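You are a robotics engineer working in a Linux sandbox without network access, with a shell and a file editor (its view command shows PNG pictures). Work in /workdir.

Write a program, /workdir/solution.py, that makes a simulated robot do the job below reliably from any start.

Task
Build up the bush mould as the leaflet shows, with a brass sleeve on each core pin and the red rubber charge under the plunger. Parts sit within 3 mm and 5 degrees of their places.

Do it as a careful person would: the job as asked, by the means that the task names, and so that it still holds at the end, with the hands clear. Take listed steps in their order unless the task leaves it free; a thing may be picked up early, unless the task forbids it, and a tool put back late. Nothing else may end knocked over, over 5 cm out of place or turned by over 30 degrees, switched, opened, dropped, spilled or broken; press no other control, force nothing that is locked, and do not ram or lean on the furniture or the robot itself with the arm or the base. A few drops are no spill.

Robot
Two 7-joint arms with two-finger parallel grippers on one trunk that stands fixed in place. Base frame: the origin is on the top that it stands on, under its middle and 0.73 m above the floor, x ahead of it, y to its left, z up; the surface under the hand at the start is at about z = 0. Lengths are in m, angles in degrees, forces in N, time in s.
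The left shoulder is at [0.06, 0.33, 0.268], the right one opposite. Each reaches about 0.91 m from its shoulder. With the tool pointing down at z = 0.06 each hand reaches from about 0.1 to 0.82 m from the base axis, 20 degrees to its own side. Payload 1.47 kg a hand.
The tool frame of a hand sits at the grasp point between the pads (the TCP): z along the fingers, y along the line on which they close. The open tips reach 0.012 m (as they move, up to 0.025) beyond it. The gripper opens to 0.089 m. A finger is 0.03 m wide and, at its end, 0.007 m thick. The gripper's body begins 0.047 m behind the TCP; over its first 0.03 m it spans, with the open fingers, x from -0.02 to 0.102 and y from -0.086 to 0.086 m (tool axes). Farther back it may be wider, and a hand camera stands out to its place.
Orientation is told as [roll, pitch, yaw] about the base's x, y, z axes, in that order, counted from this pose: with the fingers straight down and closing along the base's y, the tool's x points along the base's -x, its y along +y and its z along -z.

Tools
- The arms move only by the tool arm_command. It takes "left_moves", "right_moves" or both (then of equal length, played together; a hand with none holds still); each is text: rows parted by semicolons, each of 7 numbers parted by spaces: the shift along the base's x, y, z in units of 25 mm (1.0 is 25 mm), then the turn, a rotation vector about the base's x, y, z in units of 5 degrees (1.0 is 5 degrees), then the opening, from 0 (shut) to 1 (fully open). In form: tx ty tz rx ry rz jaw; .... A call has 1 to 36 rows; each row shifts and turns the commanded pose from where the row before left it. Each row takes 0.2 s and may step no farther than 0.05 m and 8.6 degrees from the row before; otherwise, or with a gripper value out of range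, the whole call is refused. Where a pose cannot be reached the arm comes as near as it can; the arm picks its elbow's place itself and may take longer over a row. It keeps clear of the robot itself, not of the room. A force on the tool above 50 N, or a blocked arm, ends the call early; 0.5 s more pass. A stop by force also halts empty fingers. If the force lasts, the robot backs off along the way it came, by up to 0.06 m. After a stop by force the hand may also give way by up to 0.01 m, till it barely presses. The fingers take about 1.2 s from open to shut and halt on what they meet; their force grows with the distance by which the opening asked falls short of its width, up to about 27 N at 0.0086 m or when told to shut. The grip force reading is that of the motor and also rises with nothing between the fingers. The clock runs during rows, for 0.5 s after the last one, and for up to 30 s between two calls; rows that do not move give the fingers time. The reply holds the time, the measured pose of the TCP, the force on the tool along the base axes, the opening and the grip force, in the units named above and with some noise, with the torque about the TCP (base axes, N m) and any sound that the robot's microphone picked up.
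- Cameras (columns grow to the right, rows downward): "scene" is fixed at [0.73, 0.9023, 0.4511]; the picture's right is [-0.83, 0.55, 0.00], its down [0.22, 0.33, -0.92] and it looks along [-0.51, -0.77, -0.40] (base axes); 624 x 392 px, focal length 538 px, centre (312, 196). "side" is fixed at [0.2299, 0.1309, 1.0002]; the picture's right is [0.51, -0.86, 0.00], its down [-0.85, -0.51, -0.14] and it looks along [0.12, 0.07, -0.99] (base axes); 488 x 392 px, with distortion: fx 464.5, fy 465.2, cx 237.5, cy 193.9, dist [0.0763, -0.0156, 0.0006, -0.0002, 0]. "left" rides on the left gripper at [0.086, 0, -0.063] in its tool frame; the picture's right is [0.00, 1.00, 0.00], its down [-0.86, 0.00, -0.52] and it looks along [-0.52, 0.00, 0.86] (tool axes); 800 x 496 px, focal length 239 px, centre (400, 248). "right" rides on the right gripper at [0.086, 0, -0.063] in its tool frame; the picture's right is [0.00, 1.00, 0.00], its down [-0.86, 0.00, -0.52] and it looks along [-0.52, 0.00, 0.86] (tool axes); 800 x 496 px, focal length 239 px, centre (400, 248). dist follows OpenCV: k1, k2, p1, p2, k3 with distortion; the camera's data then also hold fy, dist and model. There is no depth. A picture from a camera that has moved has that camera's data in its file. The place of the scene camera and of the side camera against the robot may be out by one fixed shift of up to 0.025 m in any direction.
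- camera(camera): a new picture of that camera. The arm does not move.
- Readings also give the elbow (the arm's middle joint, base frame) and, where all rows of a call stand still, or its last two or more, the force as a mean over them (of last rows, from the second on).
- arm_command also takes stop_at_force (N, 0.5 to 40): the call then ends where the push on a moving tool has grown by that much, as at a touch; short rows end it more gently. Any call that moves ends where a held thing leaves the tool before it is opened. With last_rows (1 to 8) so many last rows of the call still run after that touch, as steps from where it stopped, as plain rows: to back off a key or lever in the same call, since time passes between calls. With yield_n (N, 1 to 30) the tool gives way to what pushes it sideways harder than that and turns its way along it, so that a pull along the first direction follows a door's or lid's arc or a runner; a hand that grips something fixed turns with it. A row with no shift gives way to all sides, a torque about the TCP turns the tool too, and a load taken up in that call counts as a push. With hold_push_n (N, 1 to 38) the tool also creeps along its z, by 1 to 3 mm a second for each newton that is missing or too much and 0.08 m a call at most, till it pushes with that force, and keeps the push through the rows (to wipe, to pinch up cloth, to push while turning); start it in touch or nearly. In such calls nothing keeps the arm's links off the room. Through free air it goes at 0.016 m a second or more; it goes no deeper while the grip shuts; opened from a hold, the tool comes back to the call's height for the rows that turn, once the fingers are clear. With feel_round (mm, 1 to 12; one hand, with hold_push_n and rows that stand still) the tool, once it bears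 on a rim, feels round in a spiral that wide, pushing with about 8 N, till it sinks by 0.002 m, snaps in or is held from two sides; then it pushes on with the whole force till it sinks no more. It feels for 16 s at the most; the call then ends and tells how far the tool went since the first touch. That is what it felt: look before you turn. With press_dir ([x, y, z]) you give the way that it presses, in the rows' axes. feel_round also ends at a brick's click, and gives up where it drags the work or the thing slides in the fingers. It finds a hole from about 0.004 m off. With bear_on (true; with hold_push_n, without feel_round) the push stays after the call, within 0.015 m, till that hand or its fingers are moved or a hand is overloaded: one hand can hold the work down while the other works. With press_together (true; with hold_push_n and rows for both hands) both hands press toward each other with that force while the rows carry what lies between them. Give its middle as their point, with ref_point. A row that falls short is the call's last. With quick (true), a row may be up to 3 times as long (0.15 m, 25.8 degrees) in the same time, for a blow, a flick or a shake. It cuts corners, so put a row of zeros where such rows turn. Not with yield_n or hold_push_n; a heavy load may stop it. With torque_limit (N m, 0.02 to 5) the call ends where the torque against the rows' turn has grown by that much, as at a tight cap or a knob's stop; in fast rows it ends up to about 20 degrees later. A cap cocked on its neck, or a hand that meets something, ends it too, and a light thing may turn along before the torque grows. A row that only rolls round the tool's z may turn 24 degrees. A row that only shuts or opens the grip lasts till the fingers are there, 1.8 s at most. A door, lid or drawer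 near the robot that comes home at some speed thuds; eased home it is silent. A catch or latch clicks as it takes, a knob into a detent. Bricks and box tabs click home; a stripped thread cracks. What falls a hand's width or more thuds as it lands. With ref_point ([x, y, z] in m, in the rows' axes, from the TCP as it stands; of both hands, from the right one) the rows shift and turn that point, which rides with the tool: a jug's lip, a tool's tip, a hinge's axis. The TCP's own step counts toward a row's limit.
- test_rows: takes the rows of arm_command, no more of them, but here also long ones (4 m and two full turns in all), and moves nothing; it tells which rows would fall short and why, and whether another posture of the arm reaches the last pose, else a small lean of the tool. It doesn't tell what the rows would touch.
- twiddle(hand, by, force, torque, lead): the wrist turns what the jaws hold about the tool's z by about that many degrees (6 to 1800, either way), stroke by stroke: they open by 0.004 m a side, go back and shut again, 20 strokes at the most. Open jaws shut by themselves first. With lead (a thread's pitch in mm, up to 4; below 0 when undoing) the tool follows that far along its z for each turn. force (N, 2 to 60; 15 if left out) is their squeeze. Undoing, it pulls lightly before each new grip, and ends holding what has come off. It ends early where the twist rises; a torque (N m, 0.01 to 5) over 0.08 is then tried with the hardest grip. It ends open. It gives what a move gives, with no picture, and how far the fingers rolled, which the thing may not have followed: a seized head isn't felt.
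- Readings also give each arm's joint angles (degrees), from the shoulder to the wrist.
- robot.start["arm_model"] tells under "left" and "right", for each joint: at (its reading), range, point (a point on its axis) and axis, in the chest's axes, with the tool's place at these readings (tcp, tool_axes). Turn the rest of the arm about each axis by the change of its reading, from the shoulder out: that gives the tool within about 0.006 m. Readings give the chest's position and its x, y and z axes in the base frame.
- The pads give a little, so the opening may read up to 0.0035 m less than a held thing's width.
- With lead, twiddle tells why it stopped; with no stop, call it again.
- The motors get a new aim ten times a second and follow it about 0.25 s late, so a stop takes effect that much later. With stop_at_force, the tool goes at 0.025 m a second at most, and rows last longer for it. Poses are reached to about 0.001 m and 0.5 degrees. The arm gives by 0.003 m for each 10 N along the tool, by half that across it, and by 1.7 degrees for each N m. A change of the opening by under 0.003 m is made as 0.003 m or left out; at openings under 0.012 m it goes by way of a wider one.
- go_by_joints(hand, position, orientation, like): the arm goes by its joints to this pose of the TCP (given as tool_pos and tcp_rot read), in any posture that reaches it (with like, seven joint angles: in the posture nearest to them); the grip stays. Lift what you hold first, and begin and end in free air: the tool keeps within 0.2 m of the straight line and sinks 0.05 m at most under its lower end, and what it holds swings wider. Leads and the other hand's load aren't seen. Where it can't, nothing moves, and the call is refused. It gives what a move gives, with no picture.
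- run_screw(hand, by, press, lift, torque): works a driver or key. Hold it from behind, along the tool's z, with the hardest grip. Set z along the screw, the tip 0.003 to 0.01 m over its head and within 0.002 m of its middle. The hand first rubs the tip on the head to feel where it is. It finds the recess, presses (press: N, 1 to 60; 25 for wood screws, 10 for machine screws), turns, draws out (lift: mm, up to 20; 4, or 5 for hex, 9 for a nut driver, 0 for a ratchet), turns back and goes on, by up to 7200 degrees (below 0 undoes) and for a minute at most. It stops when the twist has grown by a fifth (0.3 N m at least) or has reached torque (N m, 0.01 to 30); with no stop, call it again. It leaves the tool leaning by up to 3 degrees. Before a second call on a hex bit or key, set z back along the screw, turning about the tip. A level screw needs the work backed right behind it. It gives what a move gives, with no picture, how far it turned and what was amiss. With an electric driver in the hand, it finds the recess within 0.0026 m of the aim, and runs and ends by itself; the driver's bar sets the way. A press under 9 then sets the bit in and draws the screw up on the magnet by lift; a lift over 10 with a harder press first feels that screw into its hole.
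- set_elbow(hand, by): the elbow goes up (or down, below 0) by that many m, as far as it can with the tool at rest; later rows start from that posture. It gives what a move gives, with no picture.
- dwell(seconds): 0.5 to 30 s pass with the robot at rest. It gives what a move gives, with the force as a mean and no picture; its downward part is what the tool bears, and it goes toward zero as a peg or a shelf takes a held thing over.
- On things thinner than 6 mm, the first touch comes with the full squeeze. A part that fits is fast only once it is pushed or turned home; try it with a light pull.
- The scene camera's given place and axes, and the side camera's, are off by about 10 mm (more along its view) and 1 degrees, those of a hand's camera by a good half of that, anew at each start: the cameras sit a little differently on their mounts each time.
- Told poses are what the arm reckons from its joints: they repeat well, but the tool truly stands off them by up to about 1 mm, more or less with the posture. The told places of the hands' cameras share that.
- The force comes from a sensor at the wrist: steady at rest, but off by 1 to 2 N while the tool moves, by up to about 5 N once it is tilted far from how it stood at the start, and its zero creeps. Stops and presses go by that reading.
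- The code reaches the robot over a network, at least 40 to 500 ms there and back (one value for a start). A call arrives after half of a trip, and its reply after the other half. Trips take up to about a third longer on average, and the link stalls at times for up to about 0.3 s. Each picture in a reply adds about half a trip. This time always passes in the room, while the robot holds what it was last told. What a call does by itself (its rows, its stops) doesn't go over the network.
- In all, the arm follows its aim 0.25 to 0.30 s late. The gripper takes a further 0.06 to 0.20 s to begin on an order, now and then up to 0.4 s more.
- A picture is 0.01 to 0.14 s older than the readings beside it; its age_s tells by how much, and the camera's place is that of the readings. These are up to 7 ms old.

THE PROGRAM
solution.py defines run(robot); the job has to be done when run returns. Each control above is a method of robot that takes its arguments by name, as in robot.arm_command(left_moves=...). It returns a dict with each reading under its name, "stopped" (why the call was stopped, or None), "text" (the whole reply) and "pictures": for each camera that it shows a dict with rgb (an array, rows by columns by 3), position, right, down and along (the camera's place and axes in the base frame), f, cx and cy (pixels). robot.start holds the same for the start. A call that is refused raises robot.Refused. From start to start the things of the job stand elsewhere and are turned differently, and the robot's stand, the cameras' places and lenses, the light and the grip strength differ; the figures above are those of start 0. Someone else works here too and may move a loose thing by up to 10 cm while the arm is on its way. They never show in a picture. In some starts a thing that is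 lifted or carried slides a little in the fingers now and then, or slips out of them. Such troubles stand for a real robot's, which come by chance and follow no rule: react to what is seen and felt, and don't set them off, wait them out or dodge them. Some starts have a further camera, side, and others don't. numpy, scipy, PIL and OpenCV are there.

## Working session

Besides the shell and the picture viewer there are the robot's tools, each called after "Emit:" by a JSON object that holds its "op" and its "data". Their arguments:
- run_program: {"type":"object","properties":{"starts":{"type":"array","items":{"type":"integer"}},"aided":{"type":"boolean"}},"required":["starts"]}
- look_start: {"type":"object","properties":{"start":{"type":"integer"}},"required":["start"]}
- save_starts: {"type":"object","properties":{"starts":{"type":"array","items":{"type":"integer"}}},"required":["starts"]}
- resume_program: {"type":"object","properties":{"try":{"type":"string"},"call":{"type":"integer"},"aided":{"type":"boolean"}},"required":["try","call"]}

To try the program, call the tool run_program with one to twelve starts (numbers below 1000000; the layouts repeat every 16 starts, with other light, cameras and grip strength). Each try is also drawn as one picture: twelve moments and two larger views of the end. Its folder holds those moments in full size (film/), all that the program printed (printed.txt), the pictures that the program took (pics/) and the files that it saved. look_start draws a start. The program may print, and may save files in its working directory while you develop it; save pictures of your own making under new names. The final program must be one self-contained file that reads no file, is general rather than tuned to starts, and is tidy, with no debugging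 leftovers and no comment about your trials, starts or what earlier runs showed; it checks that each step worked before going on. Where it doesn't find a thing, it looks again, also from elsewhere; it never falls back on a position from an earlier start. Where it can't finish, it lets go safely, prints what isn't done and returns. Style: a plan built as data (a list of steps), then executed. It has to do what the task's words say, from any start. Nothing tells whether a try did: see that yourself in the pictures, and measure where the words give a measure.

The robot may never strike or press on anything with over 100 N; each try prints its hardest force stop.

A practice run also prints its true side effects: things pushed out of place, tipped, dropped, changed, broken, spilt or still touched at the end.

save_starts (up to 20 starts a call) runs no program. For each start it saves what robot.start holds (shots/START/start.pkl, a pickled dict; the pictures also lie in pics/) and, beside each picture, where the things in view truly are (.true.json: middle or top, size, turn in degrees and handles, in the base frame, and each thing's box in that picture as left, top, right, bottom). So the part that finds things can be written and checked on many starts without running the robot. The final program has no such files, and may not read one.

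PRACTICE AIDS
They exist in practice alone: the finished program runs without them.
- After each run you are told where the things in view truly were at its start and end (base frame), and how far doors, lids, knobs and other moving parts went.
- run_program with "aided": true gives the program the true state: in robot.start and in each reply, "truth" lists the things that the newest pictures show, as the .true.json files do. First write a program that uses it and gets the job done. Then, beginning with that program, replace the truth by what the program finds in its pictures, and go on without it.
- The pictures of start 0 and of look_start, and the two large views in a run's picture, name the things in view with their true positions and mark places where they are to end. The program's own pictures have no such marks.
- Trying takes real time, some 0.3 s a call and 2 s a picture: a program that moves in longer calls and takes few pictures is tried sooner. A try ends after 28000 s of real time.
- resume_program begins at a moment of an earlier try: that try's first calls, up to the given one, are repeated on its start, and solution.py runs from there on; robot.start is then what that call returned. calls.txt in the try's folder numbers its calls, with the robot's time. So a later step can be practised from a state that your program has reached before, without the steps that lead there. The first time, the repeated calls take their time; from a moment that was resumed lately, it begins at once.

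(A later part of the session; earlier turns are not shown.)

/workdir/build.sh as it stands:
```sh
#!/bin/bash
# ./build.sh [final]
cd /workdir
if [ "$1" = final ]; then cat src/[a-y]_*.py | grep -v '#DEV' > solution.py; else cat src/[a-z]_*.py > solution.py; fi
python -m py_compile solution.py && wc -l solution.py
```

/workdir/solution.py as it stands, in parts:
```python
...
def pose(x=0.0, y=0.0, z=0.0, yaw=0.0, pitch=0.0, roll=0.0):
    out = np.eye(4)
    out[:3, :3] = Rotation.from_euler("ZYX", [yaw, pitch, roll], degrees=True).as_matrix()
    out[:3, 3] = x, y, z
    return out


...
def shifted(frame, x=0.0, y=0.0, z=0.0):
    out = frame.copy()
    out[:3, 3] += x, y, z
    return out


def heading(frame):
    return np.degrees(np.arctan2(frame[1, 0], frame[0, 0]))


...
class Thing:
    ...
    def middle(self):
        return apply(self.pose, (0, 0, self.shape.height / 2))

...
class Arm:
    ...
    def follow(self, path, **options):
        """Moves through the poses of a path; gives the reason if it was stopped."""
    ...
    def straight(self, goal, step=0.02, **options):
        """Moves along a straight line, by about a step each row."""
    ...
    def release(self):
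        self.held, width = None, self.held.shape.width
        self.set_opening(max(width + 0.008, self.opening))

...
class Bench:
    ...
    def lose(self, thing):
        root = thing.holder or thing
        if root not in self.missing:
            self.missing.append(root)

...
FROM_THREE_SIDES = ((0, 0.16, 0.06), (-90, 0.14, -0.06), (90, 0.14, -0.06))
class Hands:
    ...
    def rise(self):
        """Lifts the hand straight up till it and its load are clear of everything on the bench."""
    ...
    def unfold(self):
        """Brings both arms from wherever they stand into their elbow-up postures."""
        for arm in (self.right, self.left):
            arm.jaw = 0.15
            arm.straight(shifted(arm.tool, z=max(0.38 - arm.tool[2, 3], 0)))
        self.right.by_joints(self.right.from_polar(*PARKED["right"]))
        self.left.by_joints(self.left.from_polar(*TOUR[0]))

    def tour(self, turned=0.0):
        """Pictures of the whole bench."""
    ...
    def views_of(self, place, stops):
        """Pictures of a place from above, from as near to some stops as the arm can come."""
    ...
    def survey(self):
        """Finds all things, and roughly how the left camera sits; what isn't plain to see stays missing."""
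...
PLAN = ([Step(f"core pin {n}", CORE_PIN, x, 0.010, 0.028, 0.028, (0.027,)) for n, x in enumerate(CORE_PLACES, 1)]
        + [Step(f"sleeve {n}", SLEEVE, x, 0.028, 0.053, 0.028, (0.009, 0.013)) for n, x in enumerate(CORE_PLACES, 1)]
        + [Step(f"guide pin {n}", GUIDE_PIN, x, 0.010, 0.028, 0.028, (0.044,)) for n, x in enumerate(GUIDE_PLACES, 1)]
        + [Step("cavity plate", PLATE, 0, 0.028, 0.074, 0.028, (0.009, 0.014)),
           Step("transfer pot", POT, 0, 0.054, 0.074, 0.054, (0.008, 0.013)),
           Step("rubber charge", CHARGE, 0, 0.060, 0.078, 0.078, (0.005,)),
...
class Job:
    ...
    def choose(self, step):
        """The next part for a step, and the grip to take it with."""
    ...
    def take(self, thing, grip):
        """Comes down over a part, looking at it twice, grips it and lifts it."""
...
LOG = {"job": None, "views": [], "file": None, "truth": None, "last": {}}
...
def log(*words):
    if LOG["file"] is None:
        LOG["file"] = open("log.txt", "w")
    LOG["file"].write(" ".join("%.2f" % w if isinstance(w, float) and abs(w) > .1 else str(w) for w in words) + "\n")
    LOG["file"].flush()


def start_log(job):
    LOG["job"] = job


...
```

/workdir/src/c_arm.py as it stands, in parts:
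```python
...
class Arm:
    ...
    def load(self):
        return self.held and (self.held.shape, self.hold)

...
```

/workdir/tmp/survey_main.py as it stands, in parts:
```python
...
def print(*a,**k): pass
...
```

```bash
cd /workdir; for s in 9 12 13; do echo == $s; grep -B3 -A9 "STOPPED" runs/010_start$s/log.txt | cut -c1-260 | head -34; done; grep -c SLID runs/010*/log.txt; grep -h SOUND runs/010*/log.txt | sort | uniq -c | head
```

```text
== 9
seen pin block 0.84 (325.5 138.2 -0.0 | -165.3 0.0 0.0) moved 0.3
    386.1 l (303.6 108.9 73.7 | 134.6 0.2 -0.4) F[-0.2, -0.2, -0.5] T[0.0, -0.02, 0.02] w14.0 g28 j[20, 157, -7] 
    388.0 l (304.0 109.1 133.3 | 134.6 0.3 -0.4) F[-0.3, 0.1, -0.9] T[-0.02, -0.05, 0.01] w0.0 g23 j[18, 153, -9] stopped in row 7 (left hand): the held thing left the tool; the commanded pose is now the measured one
STOPPED stopped in row 7 (left hand): the held thing left the tool; the commanded pose is now the measured one
SETBACK the hand was stopped on its way up
    389.9 l (304.2 109.0 133.3 | 134.6 0.2 -0.4) F[0.0, -0.1, -0.7] T[0.0, -0.01, 0.01] w22.0 g0 j[18, 153, -9] 
    391.8 l (248.4 78.2 179.8 | 137.7 0.1 0.0) F[-0.1, -0.1, -0.6] T[0.02, -0.02, 0.01] w22.0 g0 j[22, 151, 0] 
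    view 73
    395.7 l (361.9 83.6 159.9 | 47.9 0.0 0.2) F[-0.1, 0.2, -0.8] T[-0.05, -0.02, 0.01] w22.0 g0 j[4, 140, -94] 
    view 74
    402.3 l (246.6 134.0 159.5 | -132.0 -0.1 -0.5) F[0.1, -0.1, -0.8] T[0.0, 0.02, 0.01] w22.0 g0 j[32, 159, 74] 
    view 75
   doubt guide pin 0.65 (304.4 111.7 0.0 | -45.4 0.0 0.0)
--
    439.3 l (547.7 302.8 95.6 | -171.3 1.4 0.2) F[0.1, -0.2, -0.4] T[0.0, -0.03, 0.02] w13.7 g28 j[-1, 124, 12] stopped in row 5 (left hand): the force on the tool changed by as much as was asked; the commanded pose now lies on the row's line, as far along as 
underside at 8 0.0252
    447.5 l (542.8 301.9 77.6 | -171.2 1.9 0.5) F[-0.1, -0.1, -0.4] T[-0.01, 0.0, 0.01] w13.7 g28 j[-1, 127, 12] stopped in row 3 (left hand): it sank and bears again, or is held from two sides; the commanded pose is now the measured one
STOPPED stopped in row 3 (left hand): it sank and bears again, or is held from two sides; the commanded pose is now the measured one
underside at None 0.0072
    view 82
seen base 0.81 (493.7 259.1 0.0 | 38.7 0.0 0.0) moved 0.1
before release (-3.0 1.0 -2.8 | 150.1 0.9 0.4)
    449.5 l (542.8 301.9 77.5 | -171.2 1.8 0.5) F[0.0, -0.1, -0.8] T[-0.01, 0.0, 0.02] w22.0 g0 j[-1, 127, 12] 
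    452.8 l (542.6 301.6 124.4 | -171.2 1.9 0.5) F[-0.1, 0.0, -0.9] T[-0.02, -0.01, 0.01] w22.0 g0 j[-1, 125, 12] 
    view 83
seen base 0.81 (493.9 259.0 0.0 | 38.7 0.0 0.0) moved 0.2
placed (-0.0 0.1 -0.3 | -0.0 -0.0 -0.0) 0.70
--
seen cavity plate 0.78 (539.5 513.3 -0.0 | 129.0 0.0 0.0) moved 0.3
    471.9 l (539.5 513.4 30.9 | 128.9 0.1 0.0) F[0.2, 0.1, -0.9] T[-0.14, -0.08, 0.04] w54.0 g27 j[-3, 119, -74] 
    474.9 l (540.0 513.9 129.2 | 128.9 0.2 -0.1) F[0.2, 0.1, -0.8] T[-0.03, 0.02, 0.02] w35.3 g2 j[-4, 116, -73] stopped in row 11 (left hand): the held thing left the tool; the commanded pose is now the measured one
STOPPED stopped in row 11 (left hand): the held thing left the tool; the commanded pose is now the measured one
SETBACK the hand was stopped on its way up
    477.0 l (539.9 513.8 129.4 | 128.9 0.2 -0.1) F[0.1, 0.1, -1.0] T[-0.03, 0.02, 0.01] w62.3 g0 j[-4, 115, -73] 
== 12
    220.7 l (366.2 242.6 34.0 | -120.0 0.0 0.1) F[0.0, -0.1, -0.1] T[0.02, -0.01, 0.01] w16.0 g28 j[17, 160, 74] 
    223.4 l (366.6 242.3 132.1 | -120.0 0.1 0.1) F[-0.3, -0.1, 0.0] T[0.02, -0.05, -0.01] w0.0 g18 j[14, 155, 70] stopped in row 11 (left hand): the held thing left the tool; the commanded pose is now the measured one
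SOUND ['heard: thud']
STOPPED stopped in row 11 (left hand): the held thing left the tool; the commanded pose is now the measured one
SETBACK the hand was stopped on its way up
    225.3 l (366.5 242.3 132.0 | -120.0 0.1 0.1) F[-0.2, -0.1, -0.1] T[0.02, -0.04, -0.01] w23.9 g0 j[14, 155, 70] 
    228.7 l (330.9 190.5 180.3 | 163.9 0.1 0.2) F[-0.1, 0.3, -0.1] T[-0.04, -0.02, -0.01] w23.9 g0 j[6, 153, 8] 
    view 41
    232.9 l (430.3 244.4 159.8 | 74.3 -0.1 -0.2) F[-0.1, 0.0, -0.2] T[0.01, -0.02, -0.01] w23.9 g0 j[-15, 142, -89] 
    view 42
    239.3 l (303.5 239.8 159.6 | -106.4 0.1 0.1) F[-0.2, -0.2, -0.1] T[0.04, -0.03, 0.0] w23.9 g0 j[18, 162, 83] 
    view 43
seen brass sleeve 0.85 (366.8 242.8 -0.0 | 60.0 0.0 0.0) moved 0.6
== 13
seen brass sleeve 0.82 (560.2 157.5 0.0 | 0.0 0.0 0.0) moved 0.6
    237.1 l (560.8 157.4 34.3 | 165.0 -0.2 -0.2) F[-0.1, -0.7, -0.3] T[0.11, 0.01, -0.01] w15.6 g28 j[-4, 114, 2] 
    239.3 l (561.3 157.1 110.5 | 165.0 -0.1 -0.2) F[0.3, -1.0, -0.4] T[0.14, 0.04, -0.01] w0.0 g23 j[-5, 112, 3] stopped in row 8 (left hand): the held thing left the tool; the commanded pose is now the measured one
STOPPED stopped in row 8 (left hand): the held thing left the tool; the commanded pose is now the measured one
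SETBACK the hand was stopped on its way up
    241.2 l (561.5 157.1 110.6 | 165.0 -0.2 -0.2) F[0.2, -0.9, -0.5] T[0.14, 0.04, -0.01] w24.0 g0 j[-5, 112, 3] 
    243.1 l (561.1 157.3 123.2 | 165.0 -0.2 -0.2) F[0.0, -0.9, -0.7] T[0.13, 0.01, -0.01] w24.0 g0 j[-5, 112, 3] 
    244.9 l (522.7 106.8 179.2 | 160.9 0.3 0.0) F[0.3, -0.9, -0.3] T[0.13, 0.05, -0.01] w24.0 g0 j[-2, 112, 6] 
    view 41
    249.4 l (624.6 156.2 159.7 | 71.0 -0.2 0.1) F[0.2, -0.8, -0.2] T[0.12, 0.04, -0.01] w24.0 g0 j[7, 93, -89] 
    view 42
    256.3 l (498.3 158.3 159.9 | -109.0 0.1 0.1) F[0.2, -0.8, -0.4] T[0.11, 0.04, 0.0] w24.0 g0 j[-9, 123, 92] 
    view 43
runs/010_start12/log.txt:0
runs/010_start13/log.txt:0
runs/010_start7/log.txt:0
runs/010_start9/log.txt:1
      1 SOUND ['heard: thud']
```

```bash
cd /workdir; sed -n '/==== guide pin 2/,/==== transfer pot/p' runs/010_start9/log.txt | grep -v '^    \|^at ' | cut -c1-210; python - <<'E'
import pickle
M=pickle.load(open('/workdir/runs/010_start9/views.pkl','rb'))
for i in (72,73,75,76,77,78,79,80,81):
    print(i,[(t['centre'],t['tilt'],t['foot_top_z']) for t in M[i]['truth'] if t['name']=='guide pin'])
E
```

```text
==== guide pin 2
grip left 0.009140219681632145 (0.0 0.0 69.3 | 0.0 0.0 0.0) 300 0.028 0
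seen pin block 0.82 (325.6 138.3 -0.0 | -165.3 0.0 0.0) moved 0.6
seen pin block 0.82 (325.5 138.5 -0.0 | -165.3 0.0 0.0) moved 0.2
seen pin block 0.84 (325.5 138.2 -0.0 | -165.3 0.0 0.0) moved 0.3
STOPPED stopped in row 7 (left hand): the held thing left the tool; the commanded pose is now the measured one
SETBACK the hand was stopped on its way up
   doubt guide pin 0.65 (304.4 111.7 0.0 | -45.4 0.0 0.0)
   search [(0.51, 0.65, '(304.4 111.7 -0.0 | 0.0 0.0 0.0)'), (0.25, 0.47, '(415.5 -83.1 7.0 | 134.6 0.0 90.0)')]
seen guide pin 0.65 (304.4 111.7 -0.0 | -45.4 0.0 0.0) moved 2.6
grip left 0.009185798309592236 (0.0 0.0 69.3 | 0.0 0.0 0.0) 180 0.028 0
elbow
seen guide pin 0.83 (302.0 111.8 0.0 | -45.4 0.0 0.0) moved 2.4
seen guide pin 0.88 (301.7 112.2 -0.0 | -45.4 0.0 0.0) moved 0.5
seen guide pin 0.75 (300.6 113.8 -0.0 | -45.4 0.0 0.0) moved 2.0
hold  px 2.7 (0.67, '(0.1 0.0 0.1 | -0.0 0.1 0.1)') (0.74, '(1.6 0.3 -0.9 | 0.0 3.6 0.1)')
   true-est [6.6, -0.7, -4.1] tilt true 0 est 0.0
hold SLID px 4.7 (0.32, '(0.0 0.1 -0.0 | -0.0 0.0 -0.0)') (0.76, '(2.4 0.4 1.4 | -0.0 -0.9 0.1)')
   true-est [5.3, 0.1, -2.4] tilt true 0 est 1.1
seen base 0.81 (494.0 259.3 0.0 | 38.8 0.0 0.0) moved 0.4
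hold  px 0.4 (0.72, '(-0.0 0.1 0.0 | 0.0 -0.1 -0.1)') (0.74, '(-0.3 0.1 0.2 | 0.0 -0.6 0.1)')
   true-est [5.4, -0.2, -2.6] tilt true 1 est 0.5
seen base 0.77 (493.8 259.2 0.0 | 38.7 0.0 0.0) moved 0.3
underside at 8 0.0252
underside at 8 0.0252
STOPPED stopped in row 3 (left hand): it sank and bears again, or is held from two sides; the commanded pose is now the measured one
underside at None 0.0072
seen base 0.81 (493.7 259.1 0.0 | 38.7 0.0 0.0) moved 0.1
before release (-3.0 1.0 -2.8 | 150.1 0.9 0.4)
seen base 0.81 (493.9 259.0 0.0 | 38.7 0.0 0.0) moved 0.2
placed (-0.0 0.1 -0.3 | -0.0 -0.0 -0.0) 0.70
==== cavity plate
grip left 0.0922905813462502 (0.0 0.0 31.3 | 0.0 0.0 0.0) 0 0.068 0
seen cavity plate 0.85 (539.6 513.7 -0.0 | 129.0 0.0 0.0) moved 0.7
seen cavity plate 0.83 (539.7 513.5 -0.0 | 129.0 0.0 0.0) moved 0.2
seen cavity plate 0.78 (539.5 513.3 -0.0 | 129.0 0.0 0.0) moved 0.3
STOPPED stopped in row 11 (left hand): the held thing left the tool; the commanded pose is now the measured one
SETBACK the hand was stopped on its way up
seen cavity plate 0.81 (531.6 506.8 0.0 | -54.1 0.0 0.0) moved 15.4
grip left 0.09721981540908248 (0.0 0.0 31.3 | 0.0 0.0 0.0) 180 0.068 0
seen cavity plate 0.85 (531.5 507.0 0.0 | -54.1 0.0 0.0) moved 0.2
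seen cavity plate 0.81 (531.4 506.7 0.0 | -54.1 0.0 0.0) moved 0.4
seen cavity plate 0.84 (531.3 506.9 0.0 | -54.1 0.0 0.0) moved 0.2
STOPPED stopped in row 7 (left hand): the held thing left the tool; the commanded pose is now the measured one
SETBACK the hand was stopped on its way up
seen cavity plate 0.78 (530.7 506.3 -0.0 | -53.9 0.0 0.0) moved 1.0
grip left 0.0968852186765021 (0.0 0.0 31.3 | 0.0 0.0 0.0) 180 0.068 0
seen cavity plate 0.82 (530.6 506.4 -0.0 | -53.9 0.0 0.0) moved 0.1
seen cavity plate 0.82 (530.4 506.3 -0.0 | -53.9 0.0 0.0) moved 0.2
seen cavity plate 0.83 (530.2 506.4 -0.0 | -53.9 0.0 0.0) moved 0.2
hold  px 0.2 (0.78, '(1.0 0.7 -0.8 | 0.1 0.1 0.1)') (0.79, '(1.1 0.7 -0.9 | 0.1 0.1 0.1)')
   true-est [-0.0, 0.4, 0.7] tilt true 0 est 0.1
hold  px 0.1 (0.85, '(1.0 0.8 -0.7 | 0.2 0.1 0.2)') (0.86, '(1.1 0.8 -0.8 | 0.2 0.2 0.2)')
   true-est [0.4, -0.4, 0.2] tilt true 0 est 0.3
hold  px 0.1 (0.79, '(1.0 0.8 -0.7 | 0.2 0.1 0.2)') (0.8, '(1.1 0.8 -0.8 | 0.2 0.1 0.2)')
   true-est [-0.2, -0.6, 1.0] tilt true 0 est 0.2
seen base 0.80 (494.4 259.4 0.0 | 38.7 0.0 0.0) moved 0.8
hold  px 0.1 (0.87, '(1.0 0.8 -0.7 | 0.2 0.1 0.2)') (0.88, '(1.1 0.8 -0.8 | 0.2 0.1 0.2)')
   true-est [0.1, -0.1, 0.1] tilt true 0 est 0.5
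underside at 8 0.0287
before release (0.3 -0.6 0.7 | -180.0 0.0 -0.1)
seen base 0.81 (493.9 259.2 0.0 | 38.8 0.0 0.0) moved 0.7
placed (0.1 0.2 0.7 | -0.0 0.1 -0.0) 0.89
==== transfer pot
72 [([0.44, 0.216, 0.042], 0, [0.01, 0.074]), ([0.305, 0.109, 0.036], 0, [0.004, 0.068])]
73 [([0.44, 0.216, 0.042], 0, [0.01, 0.074]), ([0.305, 0.11, 0.036], 0, [0.004, 0.068])]
75 [([0.44, 0.216, 0.042], 0, [0.01, 0.074]), ([0.305, 0.11, 0.036], 0, [0.004, 0.068])]
76 [([0.44, 0.216, 0.042], 0, [0.01, 0.074]), ([0.305, 0.11, 0.036], 0, [0.004, 0.068])]
77 [([0.44, 0.216, 0.042], 0, [0.01, 0.074]), ([0.305, 0.11, 0.036], 0, [0.004, 0.068])]
78 [([0.44, 0.216, 0.042], 0, [0.01, 0.074]), ([0.305, 0.11, 0.036], 0, [0.004, 0.068])]
79 [([0.44, 0.216, 0.042], 0, [0.01, 0.074]), ([0.305, 0.11, 0.134], 0, [0.102, 0.166])]
80 [([0.44, 0.216, 0.042], 0, [0.01, 0.074]), ([0.554, 0.305, 0.131], 0, [0.099, 0.163])]
81 [([0.44, 0.216, 0.042], 0, [0.01, 0.074]), ([0.552, 0.304, 0.075], 1, [0.043, 0.107])]
```

```bash
cd /workdir; cat > tmp/stack.py <<'E'
import pickle,sys,glob,numpy as np
for d in sys.argv[1:]:
    M=pickle.load(open(d+'/views.pkl','rb'))
    # truth of the upper parts in the base's frame, after each was placed
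    out={}
    for m in M:
        T={}
        for t in m['truth']: T.setdefault(t['name'],t)
        if 'mould base' in T: b=T['mould base']
        placed=[n for n,p,h,hd in m['scene'] if h=='base']
        a=np.radians(b['yaw']);R=np.array([[np.cos(a),np.sin(a)],[-np.sin(a),np.cos(a)]])
        for n,k in (('cavity plate',)*2,('transfer pot',)*2,('rubber charge',)*2,('plunger','mould plunger')):
            if n in placed and k in T: out[n]=(R@(np.array(T[k]['centre'][:2])-b['centre'][:2])*1000).round(1).tolist()
    print(d[5:],out)
E
python tmp/stack.py runs/010*; for s in 7 13; do sed -n '/==== cavity plate/,$p' runs/010_start$s/log.txt | grep  '====\|grip\|seen base\|placed\|before\|mouth' | cut -c1-100; done; sed -n '/==== rubber/,/==== plunger/p' runs/010_start7/log.txt | grep 'hold\|true-'
```

```text
010_start12 {'cavity plate': [0.6, -0.8], 'transfer pot': [-0.2, -1.4], 'rubber charge': [-0.2, -1.4], 'plunger': [-0.2, -1.4]}
010_start13 {'cavity plate': [-0.9, -0.5], 'transfer pot': [-1.7, -1.0], 'rubber charge': [-0.7, -2.7], 'plunger': [-2.6, -1.5]}
010_start7 {'cavity plate': [0.2, 1.0], 'transfer pot': [-0.8, 1.1], 'rubber charge': [-2.7, 2.4], 'plunger': [-1.8, 1.3]}
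010_start9 {'cavity plate': [0.0, 0.0], 'transfer pot': [0.1, -1.4], 'rubber charge': [-1.3, -1.6], 'plunger': [0.1, -1.4]}
==== cavity plate
grip left 0.37 (1.7 0.0 32.9 | 0.0 7.0 0.0) 180 0.068 0
seen base 0.80 (506.9 -27.2 -0.0 | 98.9 0.0 0.0) moved 0.4
at mouth (-0.4 -0.0 -0.4 | 0.3 -0.1 -0.2)
before release (0.1 -0.8 0.7 | -0.3 0.0 0.0)
seen base 0.81 (507.1 -27.2 0.0 | 98.7 0.0 0.0) moved 0.6
placed (-0.1 0.1 0.8 | -0.1 0.1 -0.0) 0.86
==== transfer pot
grip left 3.50 (6.7 0.0 34.7 | 0.0 28.0 0.0) 180 0.068 0
seen base 0.78 (506.8 -27.0 0.0 | 98.6 0.0 0.0) moved 0.4
at mouth (0.4 0.1 -0.3 | 0.0 0.2 0.1)
before release (-0.4 0.0 0.5 | 0.0 0.3 -0.0)
seen base 0.82 (506.4 -27.6 0.0 | 98.6 0.0 0.0) moved 0.8
placed (0.0 0.3 -0.0 | 0.1 0.0 0.3) 0.88
==== rubber charge
grip left 0.49 (0.0 0.0 30.3 | 0.0 0.0 0.0) 180 0.036 0
seen base 0.71 (507.1 -28.1 -0.0 | 98.9 0.0 0.0) moved 1.3
seen base 0.91 (506.3 -28.1 0.0 | 98.7 0.0 0.0) moved 1.0
at mouth (0.1 0.2 -0.2 | 0.1 -0.0 0.0)
seen base 0.91 (506.4 -27.9 0.0 | 98.7 0.0 0.0) moved 0.4
before release (-0.5 0.2 15.8 | -0.1 -0.0 -0.0)
seen base 0.70 (506.2 -28.3 0.0 | 98.6 0.0 0.0) moved 0.6
placed (-0.9 0.8 -0.5 | -0.4 -1.3 0.0) 0.88
==== plunger
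grip left 0.051694632267271036 (0.0 0.0 38.0 | 0.0 0.0 0.0) 180 0.056 0
seen base 0.70 (506.3 -28.2 0.0 | 98.8 0.0 0.0) moved 0.4
at mouth (0.2 0.2 0.6 | 0.1 0.4 -0.1)
before release (0.2 -0.4 -0.2 | -0.1 0.1 0.1)
seen base 0.76 (506.5 -28.4 0.0 | 98.7 0.0 0.0) moved 0.4
placed (0.2 0.5 -0.4 | 0.1 -0.0 -0.0) 0.88
==== cavity plate
grip left 0.009617871501075364 (0.0 0.0 31.3 | 0.0 0.0 0.0) 180 0.068 0
seen base 0.79 (554.9 -16.5 0.0 | 148.4 0.0 0.0) moved 0.3
at mouth (-0.2 0.3 -0.2 | -0.1 -0.1 0.1)
before release (-0.3 0.6 0.6 | 0.1 -0.1 0.3)
seen base 0.75 (554.9 -16.5 0.0 | 148.5 0.0 0.0) moved 0.2
placed (-0.8 -0.2 0.8 | -0.0 -0.0 0.1) 0.79
==== transfer pot
grip left 1.82 (5.1 0.0 34.2 | 0.0 21.0 0.0) 0 0.068 0
seen base 0.79 (555.4 -16.6 0.0 | 148.4 0.0 0.0) moved 0.7
at mouth (-0.2 0.4 0.2 | -0.3 -0.3 -0.0)
before release (0.1 0.6 0.2 | 0.3 -0.1 0.1)
seen base 0.86 (556.3 -16.9 -0.0 | 148.6 0.0 0.0) moved 1.2
placed (-0.0 -0.3 0.2 | 0.1 -0.0 -0.0) 0.89
==== rubber charge
grip left 0.48 (0.0 0.0 30.3 | 0.0 0.0 0.0) 180 0.036 0
seen base 0.61 (555.6 -17.1 -0.0 | 148.9 0.0 0.0) moved 1.1
seen base 0.61 (555.5 -16.6 0.0 | 148.6 0.0 0.0) moved 0.9
at mouth (-0.2 -0.2 0.4 | 0.2 0.2 0.1)
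seen base 0.61 (555.2 -16.1 0.0 | 148.5 0.0 0.0) moved 0.6
before release (-0.8 0.3 15.6 | -0.2 0.2 -0.1)
seen base 0.68 (555.9 -16.6 0.0 | 148.5 0.0 0.0) moved 1.0
placed (0.7 -0.5 -0.6 | -0.4 -0.9 0.1) 0.78
==== plunger
grip left 4.04 (0.0 0.0 38.0 | 0.0 0.0 0.0) 0 0.056 12
seen base 0.66 (555.7 -16.8 -0.0 | 148.6 0.0 0.0) moved 0.5
at mouth (-0.3 0.0 -0.1 | -0.0 0.2 -0.1)
before release (4.8 -2.4 1.0 | 0.7 1.0 -0.4)
seen base 0.78 (552.4 -15.7 -0.0 | 149.0 0.0 0.0) moved 4.1
placed (0.4 0.5 -0.5 | 0.0 -0.1 0.1) 0.90
hold  px 1.3 (0.69, '(0.1 -0.1 0.0 | -0.2 -0.1 0.0)') (0.89, '(-0.3 -0.3 1.4 | -0.3 -1.8 0.0)')
   true-est [2.4, -0.1, -0.2] tilt true 0 est 0.1
hold  px 0.8 (0.73, '(0.1 -0.4 -0.0 | -0.5 -0.1 -0.0)') (0.86, '(0.7 -0.4 -0.1 | -0.6 -0.5 -0.0)')
   true-est [1.4, -0.4, -0.2] tilt true 0 est 0.1
hold  px 1.0 (0.7, '(0.1 -0.2 0.0 | -0.4 -0.1 0.0)') (0.86, '(0.3 -0.2 0.5 | -0.4 -1.1 0.0)')
   true-est [1.1, -0.5, 0.1] tilt true 0 est 0.1
```

```bash
cd /workdir; sed -n '/==== plunger/,$p' runs/010_start13/log.txt | cut -c1-190 | grep -v "view \|^seen pl" | tail -32
```

```text
   true-est [0.7, 3.3, -0.7] tilt true 0 est 12.1
    655.7 l (509.7 -95.7 140.8 | 149.1 0.0 0.1) F[-0.4, -1.0, -3.1] T[0.16, -0.03, -0.03] w43.2 g27 j[0, 85, 12] 
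hold  px 2.6 (0.44, '(0.0 -0.6 0.0 | 0.1 0.0 -0.0)') (0.51, '(-0.3 -0.1 2.0 | 0.1 0.1 -0.0)')
   true-est [0.3, 2.4, -0.7] tilt true 12 est 0.2
    659.1 l (603.4 60.0 140.7 | 148.7 -0.3 0.0) F[-0.2, -1.4, -3.2] T[0.22, -0.01, -0.02] w43.2 g27 j[-2, 89, -6] 
hold  px 2.3 (0.42, '(0.0 -0.6 0.1 | -0.1 -0.0 -0.0)') (0.51, '(-0.3 -0.1 1.9 | -0.0 -0.3 -0.0)')
   true-est [-0.3, 2.1, -0.8] tilt true 12 est 0.1
   doubt base 0.66 (555.7 -16.8 0.0 | 148.6 0.0 0.0)
   search [(0.38, 0.66, '(555.7 -16.8 0.0 | 148.6 0.0 0.0)'), (0.1, 0.3, '(575.5 -29.0 0.0 | 148.6 0.0 0.0)')]
seen base 0.66 (555.7 -16.8 -0.0 | 148.6 0.0 0.0) moved 0.5
    674.0 l (555.6 -18.0 140.1 | 148.5 0.1 0.1) F[0.1, -1.2, -3.1] T[0.19, 0.03, -0.02] w43.2 g27 j[0, 90, 3] 
    675.8 l (556.1 -18.1 128.4 | 148.6 -0.3 -0.2) F[-0.1, -1.2, -3.2] T[0.19, 0.01, -0.02] w43.2 g27 j[0, 90, 4] 
hold  px 3.3 (0.41, '(-0.0 -0.6 0.0 | -0.1 -0.0 0.0)') (0.53, '(0.2 -0.1 2.0 | -0.0 -0.3 0.0)')
   true-est [0.1, 2.2, -1.0] tilt true 12 est 0.2
    678.6 l (556.1 -17.3 118.9 | 148.5 0.1 0.1) F[0.0, -1.2, -2.9] T[0.18, 0.02, -0.02] w43.2 g27 j[0, 91, 3] 
    680.5 l (556.2 -17.2 118.5 | 148.5 0.1 0.1) F[-0.2, -1.2, -3.2] T[0.18, 0.0, -0.02] w43.2 g27 j[0, 91, 3] 
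    682.3 l (555.7 -18.6 119.0 | 148.5 -0.3 -0.2) F[0.0, -1.2, -3.1] T[0.19, 0.03, -0.02] w43.2 g27 j[0, 90, 4] 
    684.2 l (555.7 -17.6 118.9 | 148.5 0.1 0.1) F[-0.1, -1.3, -3.2] T[0.19, 0.01, -0.02] w43.2 g28 j[0, 91, 3] 
at mouth (-0.3 0.0 -0.1 | -0.0 0.2 -0.1)
    686.2 l (555.6 -17.5 116.4 | 148.6 0.3 0.0) F[-0.1, -1.2, -3.1] T[0.18, 0.02, -0.02] w43.2 g27 j[0, 92, 4] stopped in row 6 (left hand): the force on the tool changed by as much as was a
underside at 8 0.0786
    688.3 l (555.5 -17.5 112.9 | 148.2 -0.1 0.1) F[0.1, -1.1, -3.1] T[0.17, 0.04, -0.02] w43.2 g27 j[0, 91, 3] stopped in row 6 (left hand): the force on the tool changed by as much as was a
underside at 8 0.0751
    705.7 l (552.4 -13.1 109.8 | 149.2 0.9 -0.4) F[9.7, -5.9, 2.6] T[0.19, -0.03, -0.07] w43.2 g28 j[0, 94, 5] 
underside at None 0.072
before release (4.8 -2.4 1.0 | 0.7 1.0 -0.4)
    707.8 l (552.5 -13.2 110.0 | 149.1 0.8 -0.6) F[0.1, -1.0, -0.8] T[0.15, 0.04, -0.02] w50.4 g0 j[0, 94, 5] 
    710.6 l (547.2 -10.9 140.9 | 149.1 0.1 -0.4) F[0.1, -1.0, -0.8] T[0.15, 0.04, -0.02] w50.4 g0 j[0, 93, 5] 
seen base 0.78 (552.4 -15.7 -0.0 | 149.0 0.0 0.0) moved 4.1
placed (0.4 0.5 -0.5 | 0.0 -0.1 0.1) 0.90
    719.5 l (203.2 602.6 393.3 | -117.7 -0.3 0.2) F[0.0, -1.3, -0.6] T[0.18, 0.04, -0.03] w50.4 g0 j[-28, 117, 20] 
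    721.0 l (187.2 602.1 400.1 | -115.2 -0.3 0.1) F[0.2, -1.4, -0.9] T[0.21, 0.06, -0.03] w50.4 g0 j[-29, 117, 22] 
```

```bash
cd /workdir; ./build.sh; cat >> solution.py <<'E'


def real_run(robot):
    job = Job(robot); start_log(job)
    hands, bench = job.hands, job.bench
    hands.unfold(); hands.survey()
    rng = np.random.default_rng(int(abs(bench.base.pose[0, 3]) * 1e5))
    for index in (0, 6, 3, 1, 4, 7, 2, 5, 10, 11, 9):
        step = PLAN[index]
        try:
            hands.rise()
            thing, grip = job.choose(step)
            try:
                job.take(thing, grip)
            except Setback as s:
                log("SETBACK", s)
                if not hands.arm.held: continue
            arm = hands.arm
            if arm.grips:
                share = rng.choice([0, 0, 0.4, 0.9])
                goal = shifted(arm.tool, *(share * (bench.base.pose - arm.tool)[:2, 3] + rng.normal(0, 0.006, 2)))
                goal[:3, :3] = (pose(pitch=rng.normal(0, 5), roll=rng.normal(0, 5)) @ goal)[:3, :3]
                arm.straight(goal)
            arm.release()
            arm.follow([arm.tool] * 10)
            thing.pose = pose(*arm.tool[:2, 3], 0, heading(arm.tool)); bench.lose(thing)
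            log("DROP", thing.shape.name, len(LOG["views"]), *arm.tool[:2, 3].round(4).astype(str))
            hands.rise()
            hands.views_of((*thing.middle[:2], 0.02), FROM_THREE_SIDES)
        except Setback as s:
            log("SETBACK", s)
    hands.tour()
E
```

```text
1597 solution.py
```

Emit:
{"op": "run_program", "data": {"starts": [2,4,6], "aided": true}}

```text
start 2: the program ran to its end; ended at 575 s after 283 calls; force stops 0; side effects: none; picture: runs/011_start2/film.png
truly, at the start (base frame, m): mould base middle [0.264, 0.358, 0.014], turned -41.0 degrees; core pin middle [0.377, 0.167, 0.026], turned 123.0 degrees; core pin middle [0.342, 0.144, 0.026], turned 123.0 degrees; core pin middle [0.306, 0.121, 0.026], turned 123.0 degrees; guide pin middle [0.39, 0.121, 0.036], turned 123.0 degrees; guide pin middle [0.344, 0.091, 0.036], turned 123.0 degrees; brass sleeve middle [0.429, 0.068, 0.013], turned -139.0 degrees; brass sleeve middle [0.313, 0.242, 0.013], turned 69.0 degrees; brass sleeve middle [0.264, 0.034, 0.013], turned -171.0 degrees; cavity plate middle [0.525, 0.447, 0.013], turned -100.0 degrees; transfer pot middle [0.58, 0.275, 0.012], turned 74.0 degrees; rubber charge middle [0.71, 0.38, 0.006], turned 4.0 degrees; mould plunger middle [0.387, 0.528, 0.014], turned -16.0 degrees; mould leaflet middle [0.631, 0.035, 0.133], turned -137.0 degrees; pin block middle [0.354, 0.125, 0.009], turned -147.0 degrees
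truly, at the end (base frame, m): mould base middle [0.264, 0.358, 0.014], turned -41.0 degrees; core pin middle [0.369, 0.159, 0.04], turned 143.0 degrees; core pin middle [0.277, 0.337, 0.05], turned 139.0 degrees; core pin middle [0.322, 0.124, 0.04], turned 141.0 degrees; guide pin middle [0.279, 0.224, 0.007], turned -3.0 degrees; guide pin middle [-0.081, 0.219, 0.007], turned -19.0 degrees; brass sleeve middle [0.377, 0.478, 0.007], turned -66.0 degrees; brass sleeve middle [0.155, 0.29, 0.007], turned 12.0 degrees; brass sleeve middle [0.233, 0.405, 0.035], turned -170.0 degrees; cavity plate middle [0.525, 0.447, 0.013], turned -100.0 degrees; transfer pot middle [0.443, 0.307, 0.012], turned 93.0 degrees; rubber charge middle [0.329, 0.395, 0.012], turned -61.0 degrees; mould plunger middle [0.352, 0.433, 0.018], turned -74.0 degrees; mould leaflet middle [0.631, 0.035, 0.133], turned -137.0 degrees; pin block middle [0.354, 0.125, 0.009], turned -147.0 degrees

start 4: the program ran to its end; ended at 592 s after 275 calls; force stops 0; side effects: none; picture: runs/011_start4/film.png
truly, at the start (base frame, m): mould base middle [0.255, 0.27, 0.014], turned 2.0 degrees; core pin middle [0.392, 0.206, 0.026], turned 125.0 degrees; core pin middle [0.358, 0.182, 0.026], turned 125.0 degrees; core pin middle [0.324, 0.158, 0.026], turned 125.0 degrees; guide pin middle [0.407, 0.16, 0.036], turned 125.0 degrees; guide pin middle [0.361, 0.128, 0.036], turned 125.0 degrees; brass sleeve middle [0.382, 0.458, 0.013], turned -141.0 degrees; brass sleeve middle [0.529, 0.311, 0.013], turned -57.0 degrees; brass sleeve middle [0.334, 0.408, 0.013], turned 176.0 degrees; cavity plate middle [0.47, 0.367, 0.013], turned -144.0 degrees; transfer pot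 middle [0.608, 0.3, 0.012], turned 47.0 degrees; rubber charge middle [0.529, 0.175, 0.006], turned -171.0 degrees; mould plunger middle [0.487, 0.578, 0.014], turned 170.0 degrees; pin block middle [0.371, 0.163, 0.009], turned -145.0 degrees; mould leaflet middle [0.658, 0.063, 0.133], turned -140.0 degrees; rubber puck middle [0.619, 0.583, 0.006], turned 135.0 degrees
truly, at the end (base frame, m): mould base middle [0.255, 0.27, 0.014], turned 2.0 degrees; core pin middle [0.254, 0.286, 0.033], turned -178.0 degrees; core pin middle [0.33, 0.199, 0.005], turned 126.0 degrees; core pin middle [0.268, 0.209, 0.005], turned 55.0 degrees; guide pin middle [0.41, 0.15, 0.05], turned 112.0 degrees; guide pin middle [0.361, 0.128, 0.036], turned 134.0 degrees; brass sleeve middle [0.275, 0.298, 0.041], turned -158.0 degrees; brass sleeve middle [0.283, 0.276, 0.041], turned -5.0 degrees; brass sleeve middle [0.33, 0.58, 0.007], turned 49.0 degrees; cavity plate middle [0.47, 0.367, 0.013], turned -144.0 degrees; transfer pot middle [0.282, 0.277, 0.065], turned 47.0 degrees; rubber charge middle [0.525, 0.165, 0.006], turned -162.0 degrees; mould plunger middle [0.516, 0.575, 0.018], turned -175.0 degrees; mould leaflet middle [0.658, 0.063, 0.133], turned -140.0 degrees; pin block middle [0.371, 0.163, 0.009], turned -145.0 degrees

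start 6: the program ran to its end; ended at 509 s after 250 calls; force stops 0; side effects: none; picture: runs/011_start6/film.png
truly, at the start (base frame, m): mould base middle [0.579, 0.043, 0.014], turned 89.0 degrees; core pin middle [0.405, 0.08, 0.026], turned 103.0 degrees; core pin middle [0.364, 0.071, 0.026], turned 103.0 degrees; core pin middle [0.323, 0.062, 0.026], turned 103.0 degrees; guide pin middle [0.402, 0.032, 0.036], turned 103.0 degrees; guide pin middle [0.347, 0.02, 0.036], turned 103.0 degrees; brass sleeve middle [0.589, -0.089, 0.013], turned 141.0 degrees; brass sleeve middle [0.479, -0.052, 0.013], turned -138.0 degrees; brass sleeve middle [0.334, 0.139, 0.013], turned -31.0 degrees; cavity plate middle [0.736, 0.079, 0.013], turned 175.0 degrees; transfer pot middle [0.748, -0.027, 0.012], turned 168.0 degrees; rubber charge middle [0.711, 0.274, 0.006], turned -107.0 degrees; mould plunger middle [0.57, 0.251, 0.014], turned 26.0 degrees; pin block middle [0.369, 0.049, 0.009], turned -167.0 degrees; mould leaflet middle [0.673, -0.219, 0.133], turned -178.0 degrees
truly, at the end (base frame, m): mould base middle [0.579, 0.043, 0.014], turned 89.0 degrees; core pin middle [0.584, 0.066, 0.033], turned 131.0 degrees; core pin middle [0.446, 0.03, 0.005], turned -19.0 degrees; core pin middle [0.336, 0.055, 0.04], turned 82.0 degrees; guide pin middle [0.41, 0.028, 0.05], turned 81.0 degrees; guide pin middle [0.508, 0.129, 0.007], turned 62.0 degrees; brass sleeve middle [0.689, -0.094, 0.007], turned 94.0 degrees; brass sleeve middle [0.516, -0.02, 0.007], turned -119.0 degrees; brass sleeve middle [0.295, 0.096, 0.007], turned -33.0 degrees; cavity plate middle [0.736, 0.079, 0.013], turned 175.0 degrees; transfer pot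 middle [0.789, -0.061, 0.012], turned 168.0 degrees; rubber charge middle [0.658, 0.173, 0.006], turned -88.0 degrees; mould plunger middle [0.588, 0.257, 0.014], turned 25.0 degrees; pin block middle [0.369, 0.049, 0.009], turned -168.0 degrees; mould leaflet middle [0.673, -0.219, 0.133], turned -178.0 degrees
```

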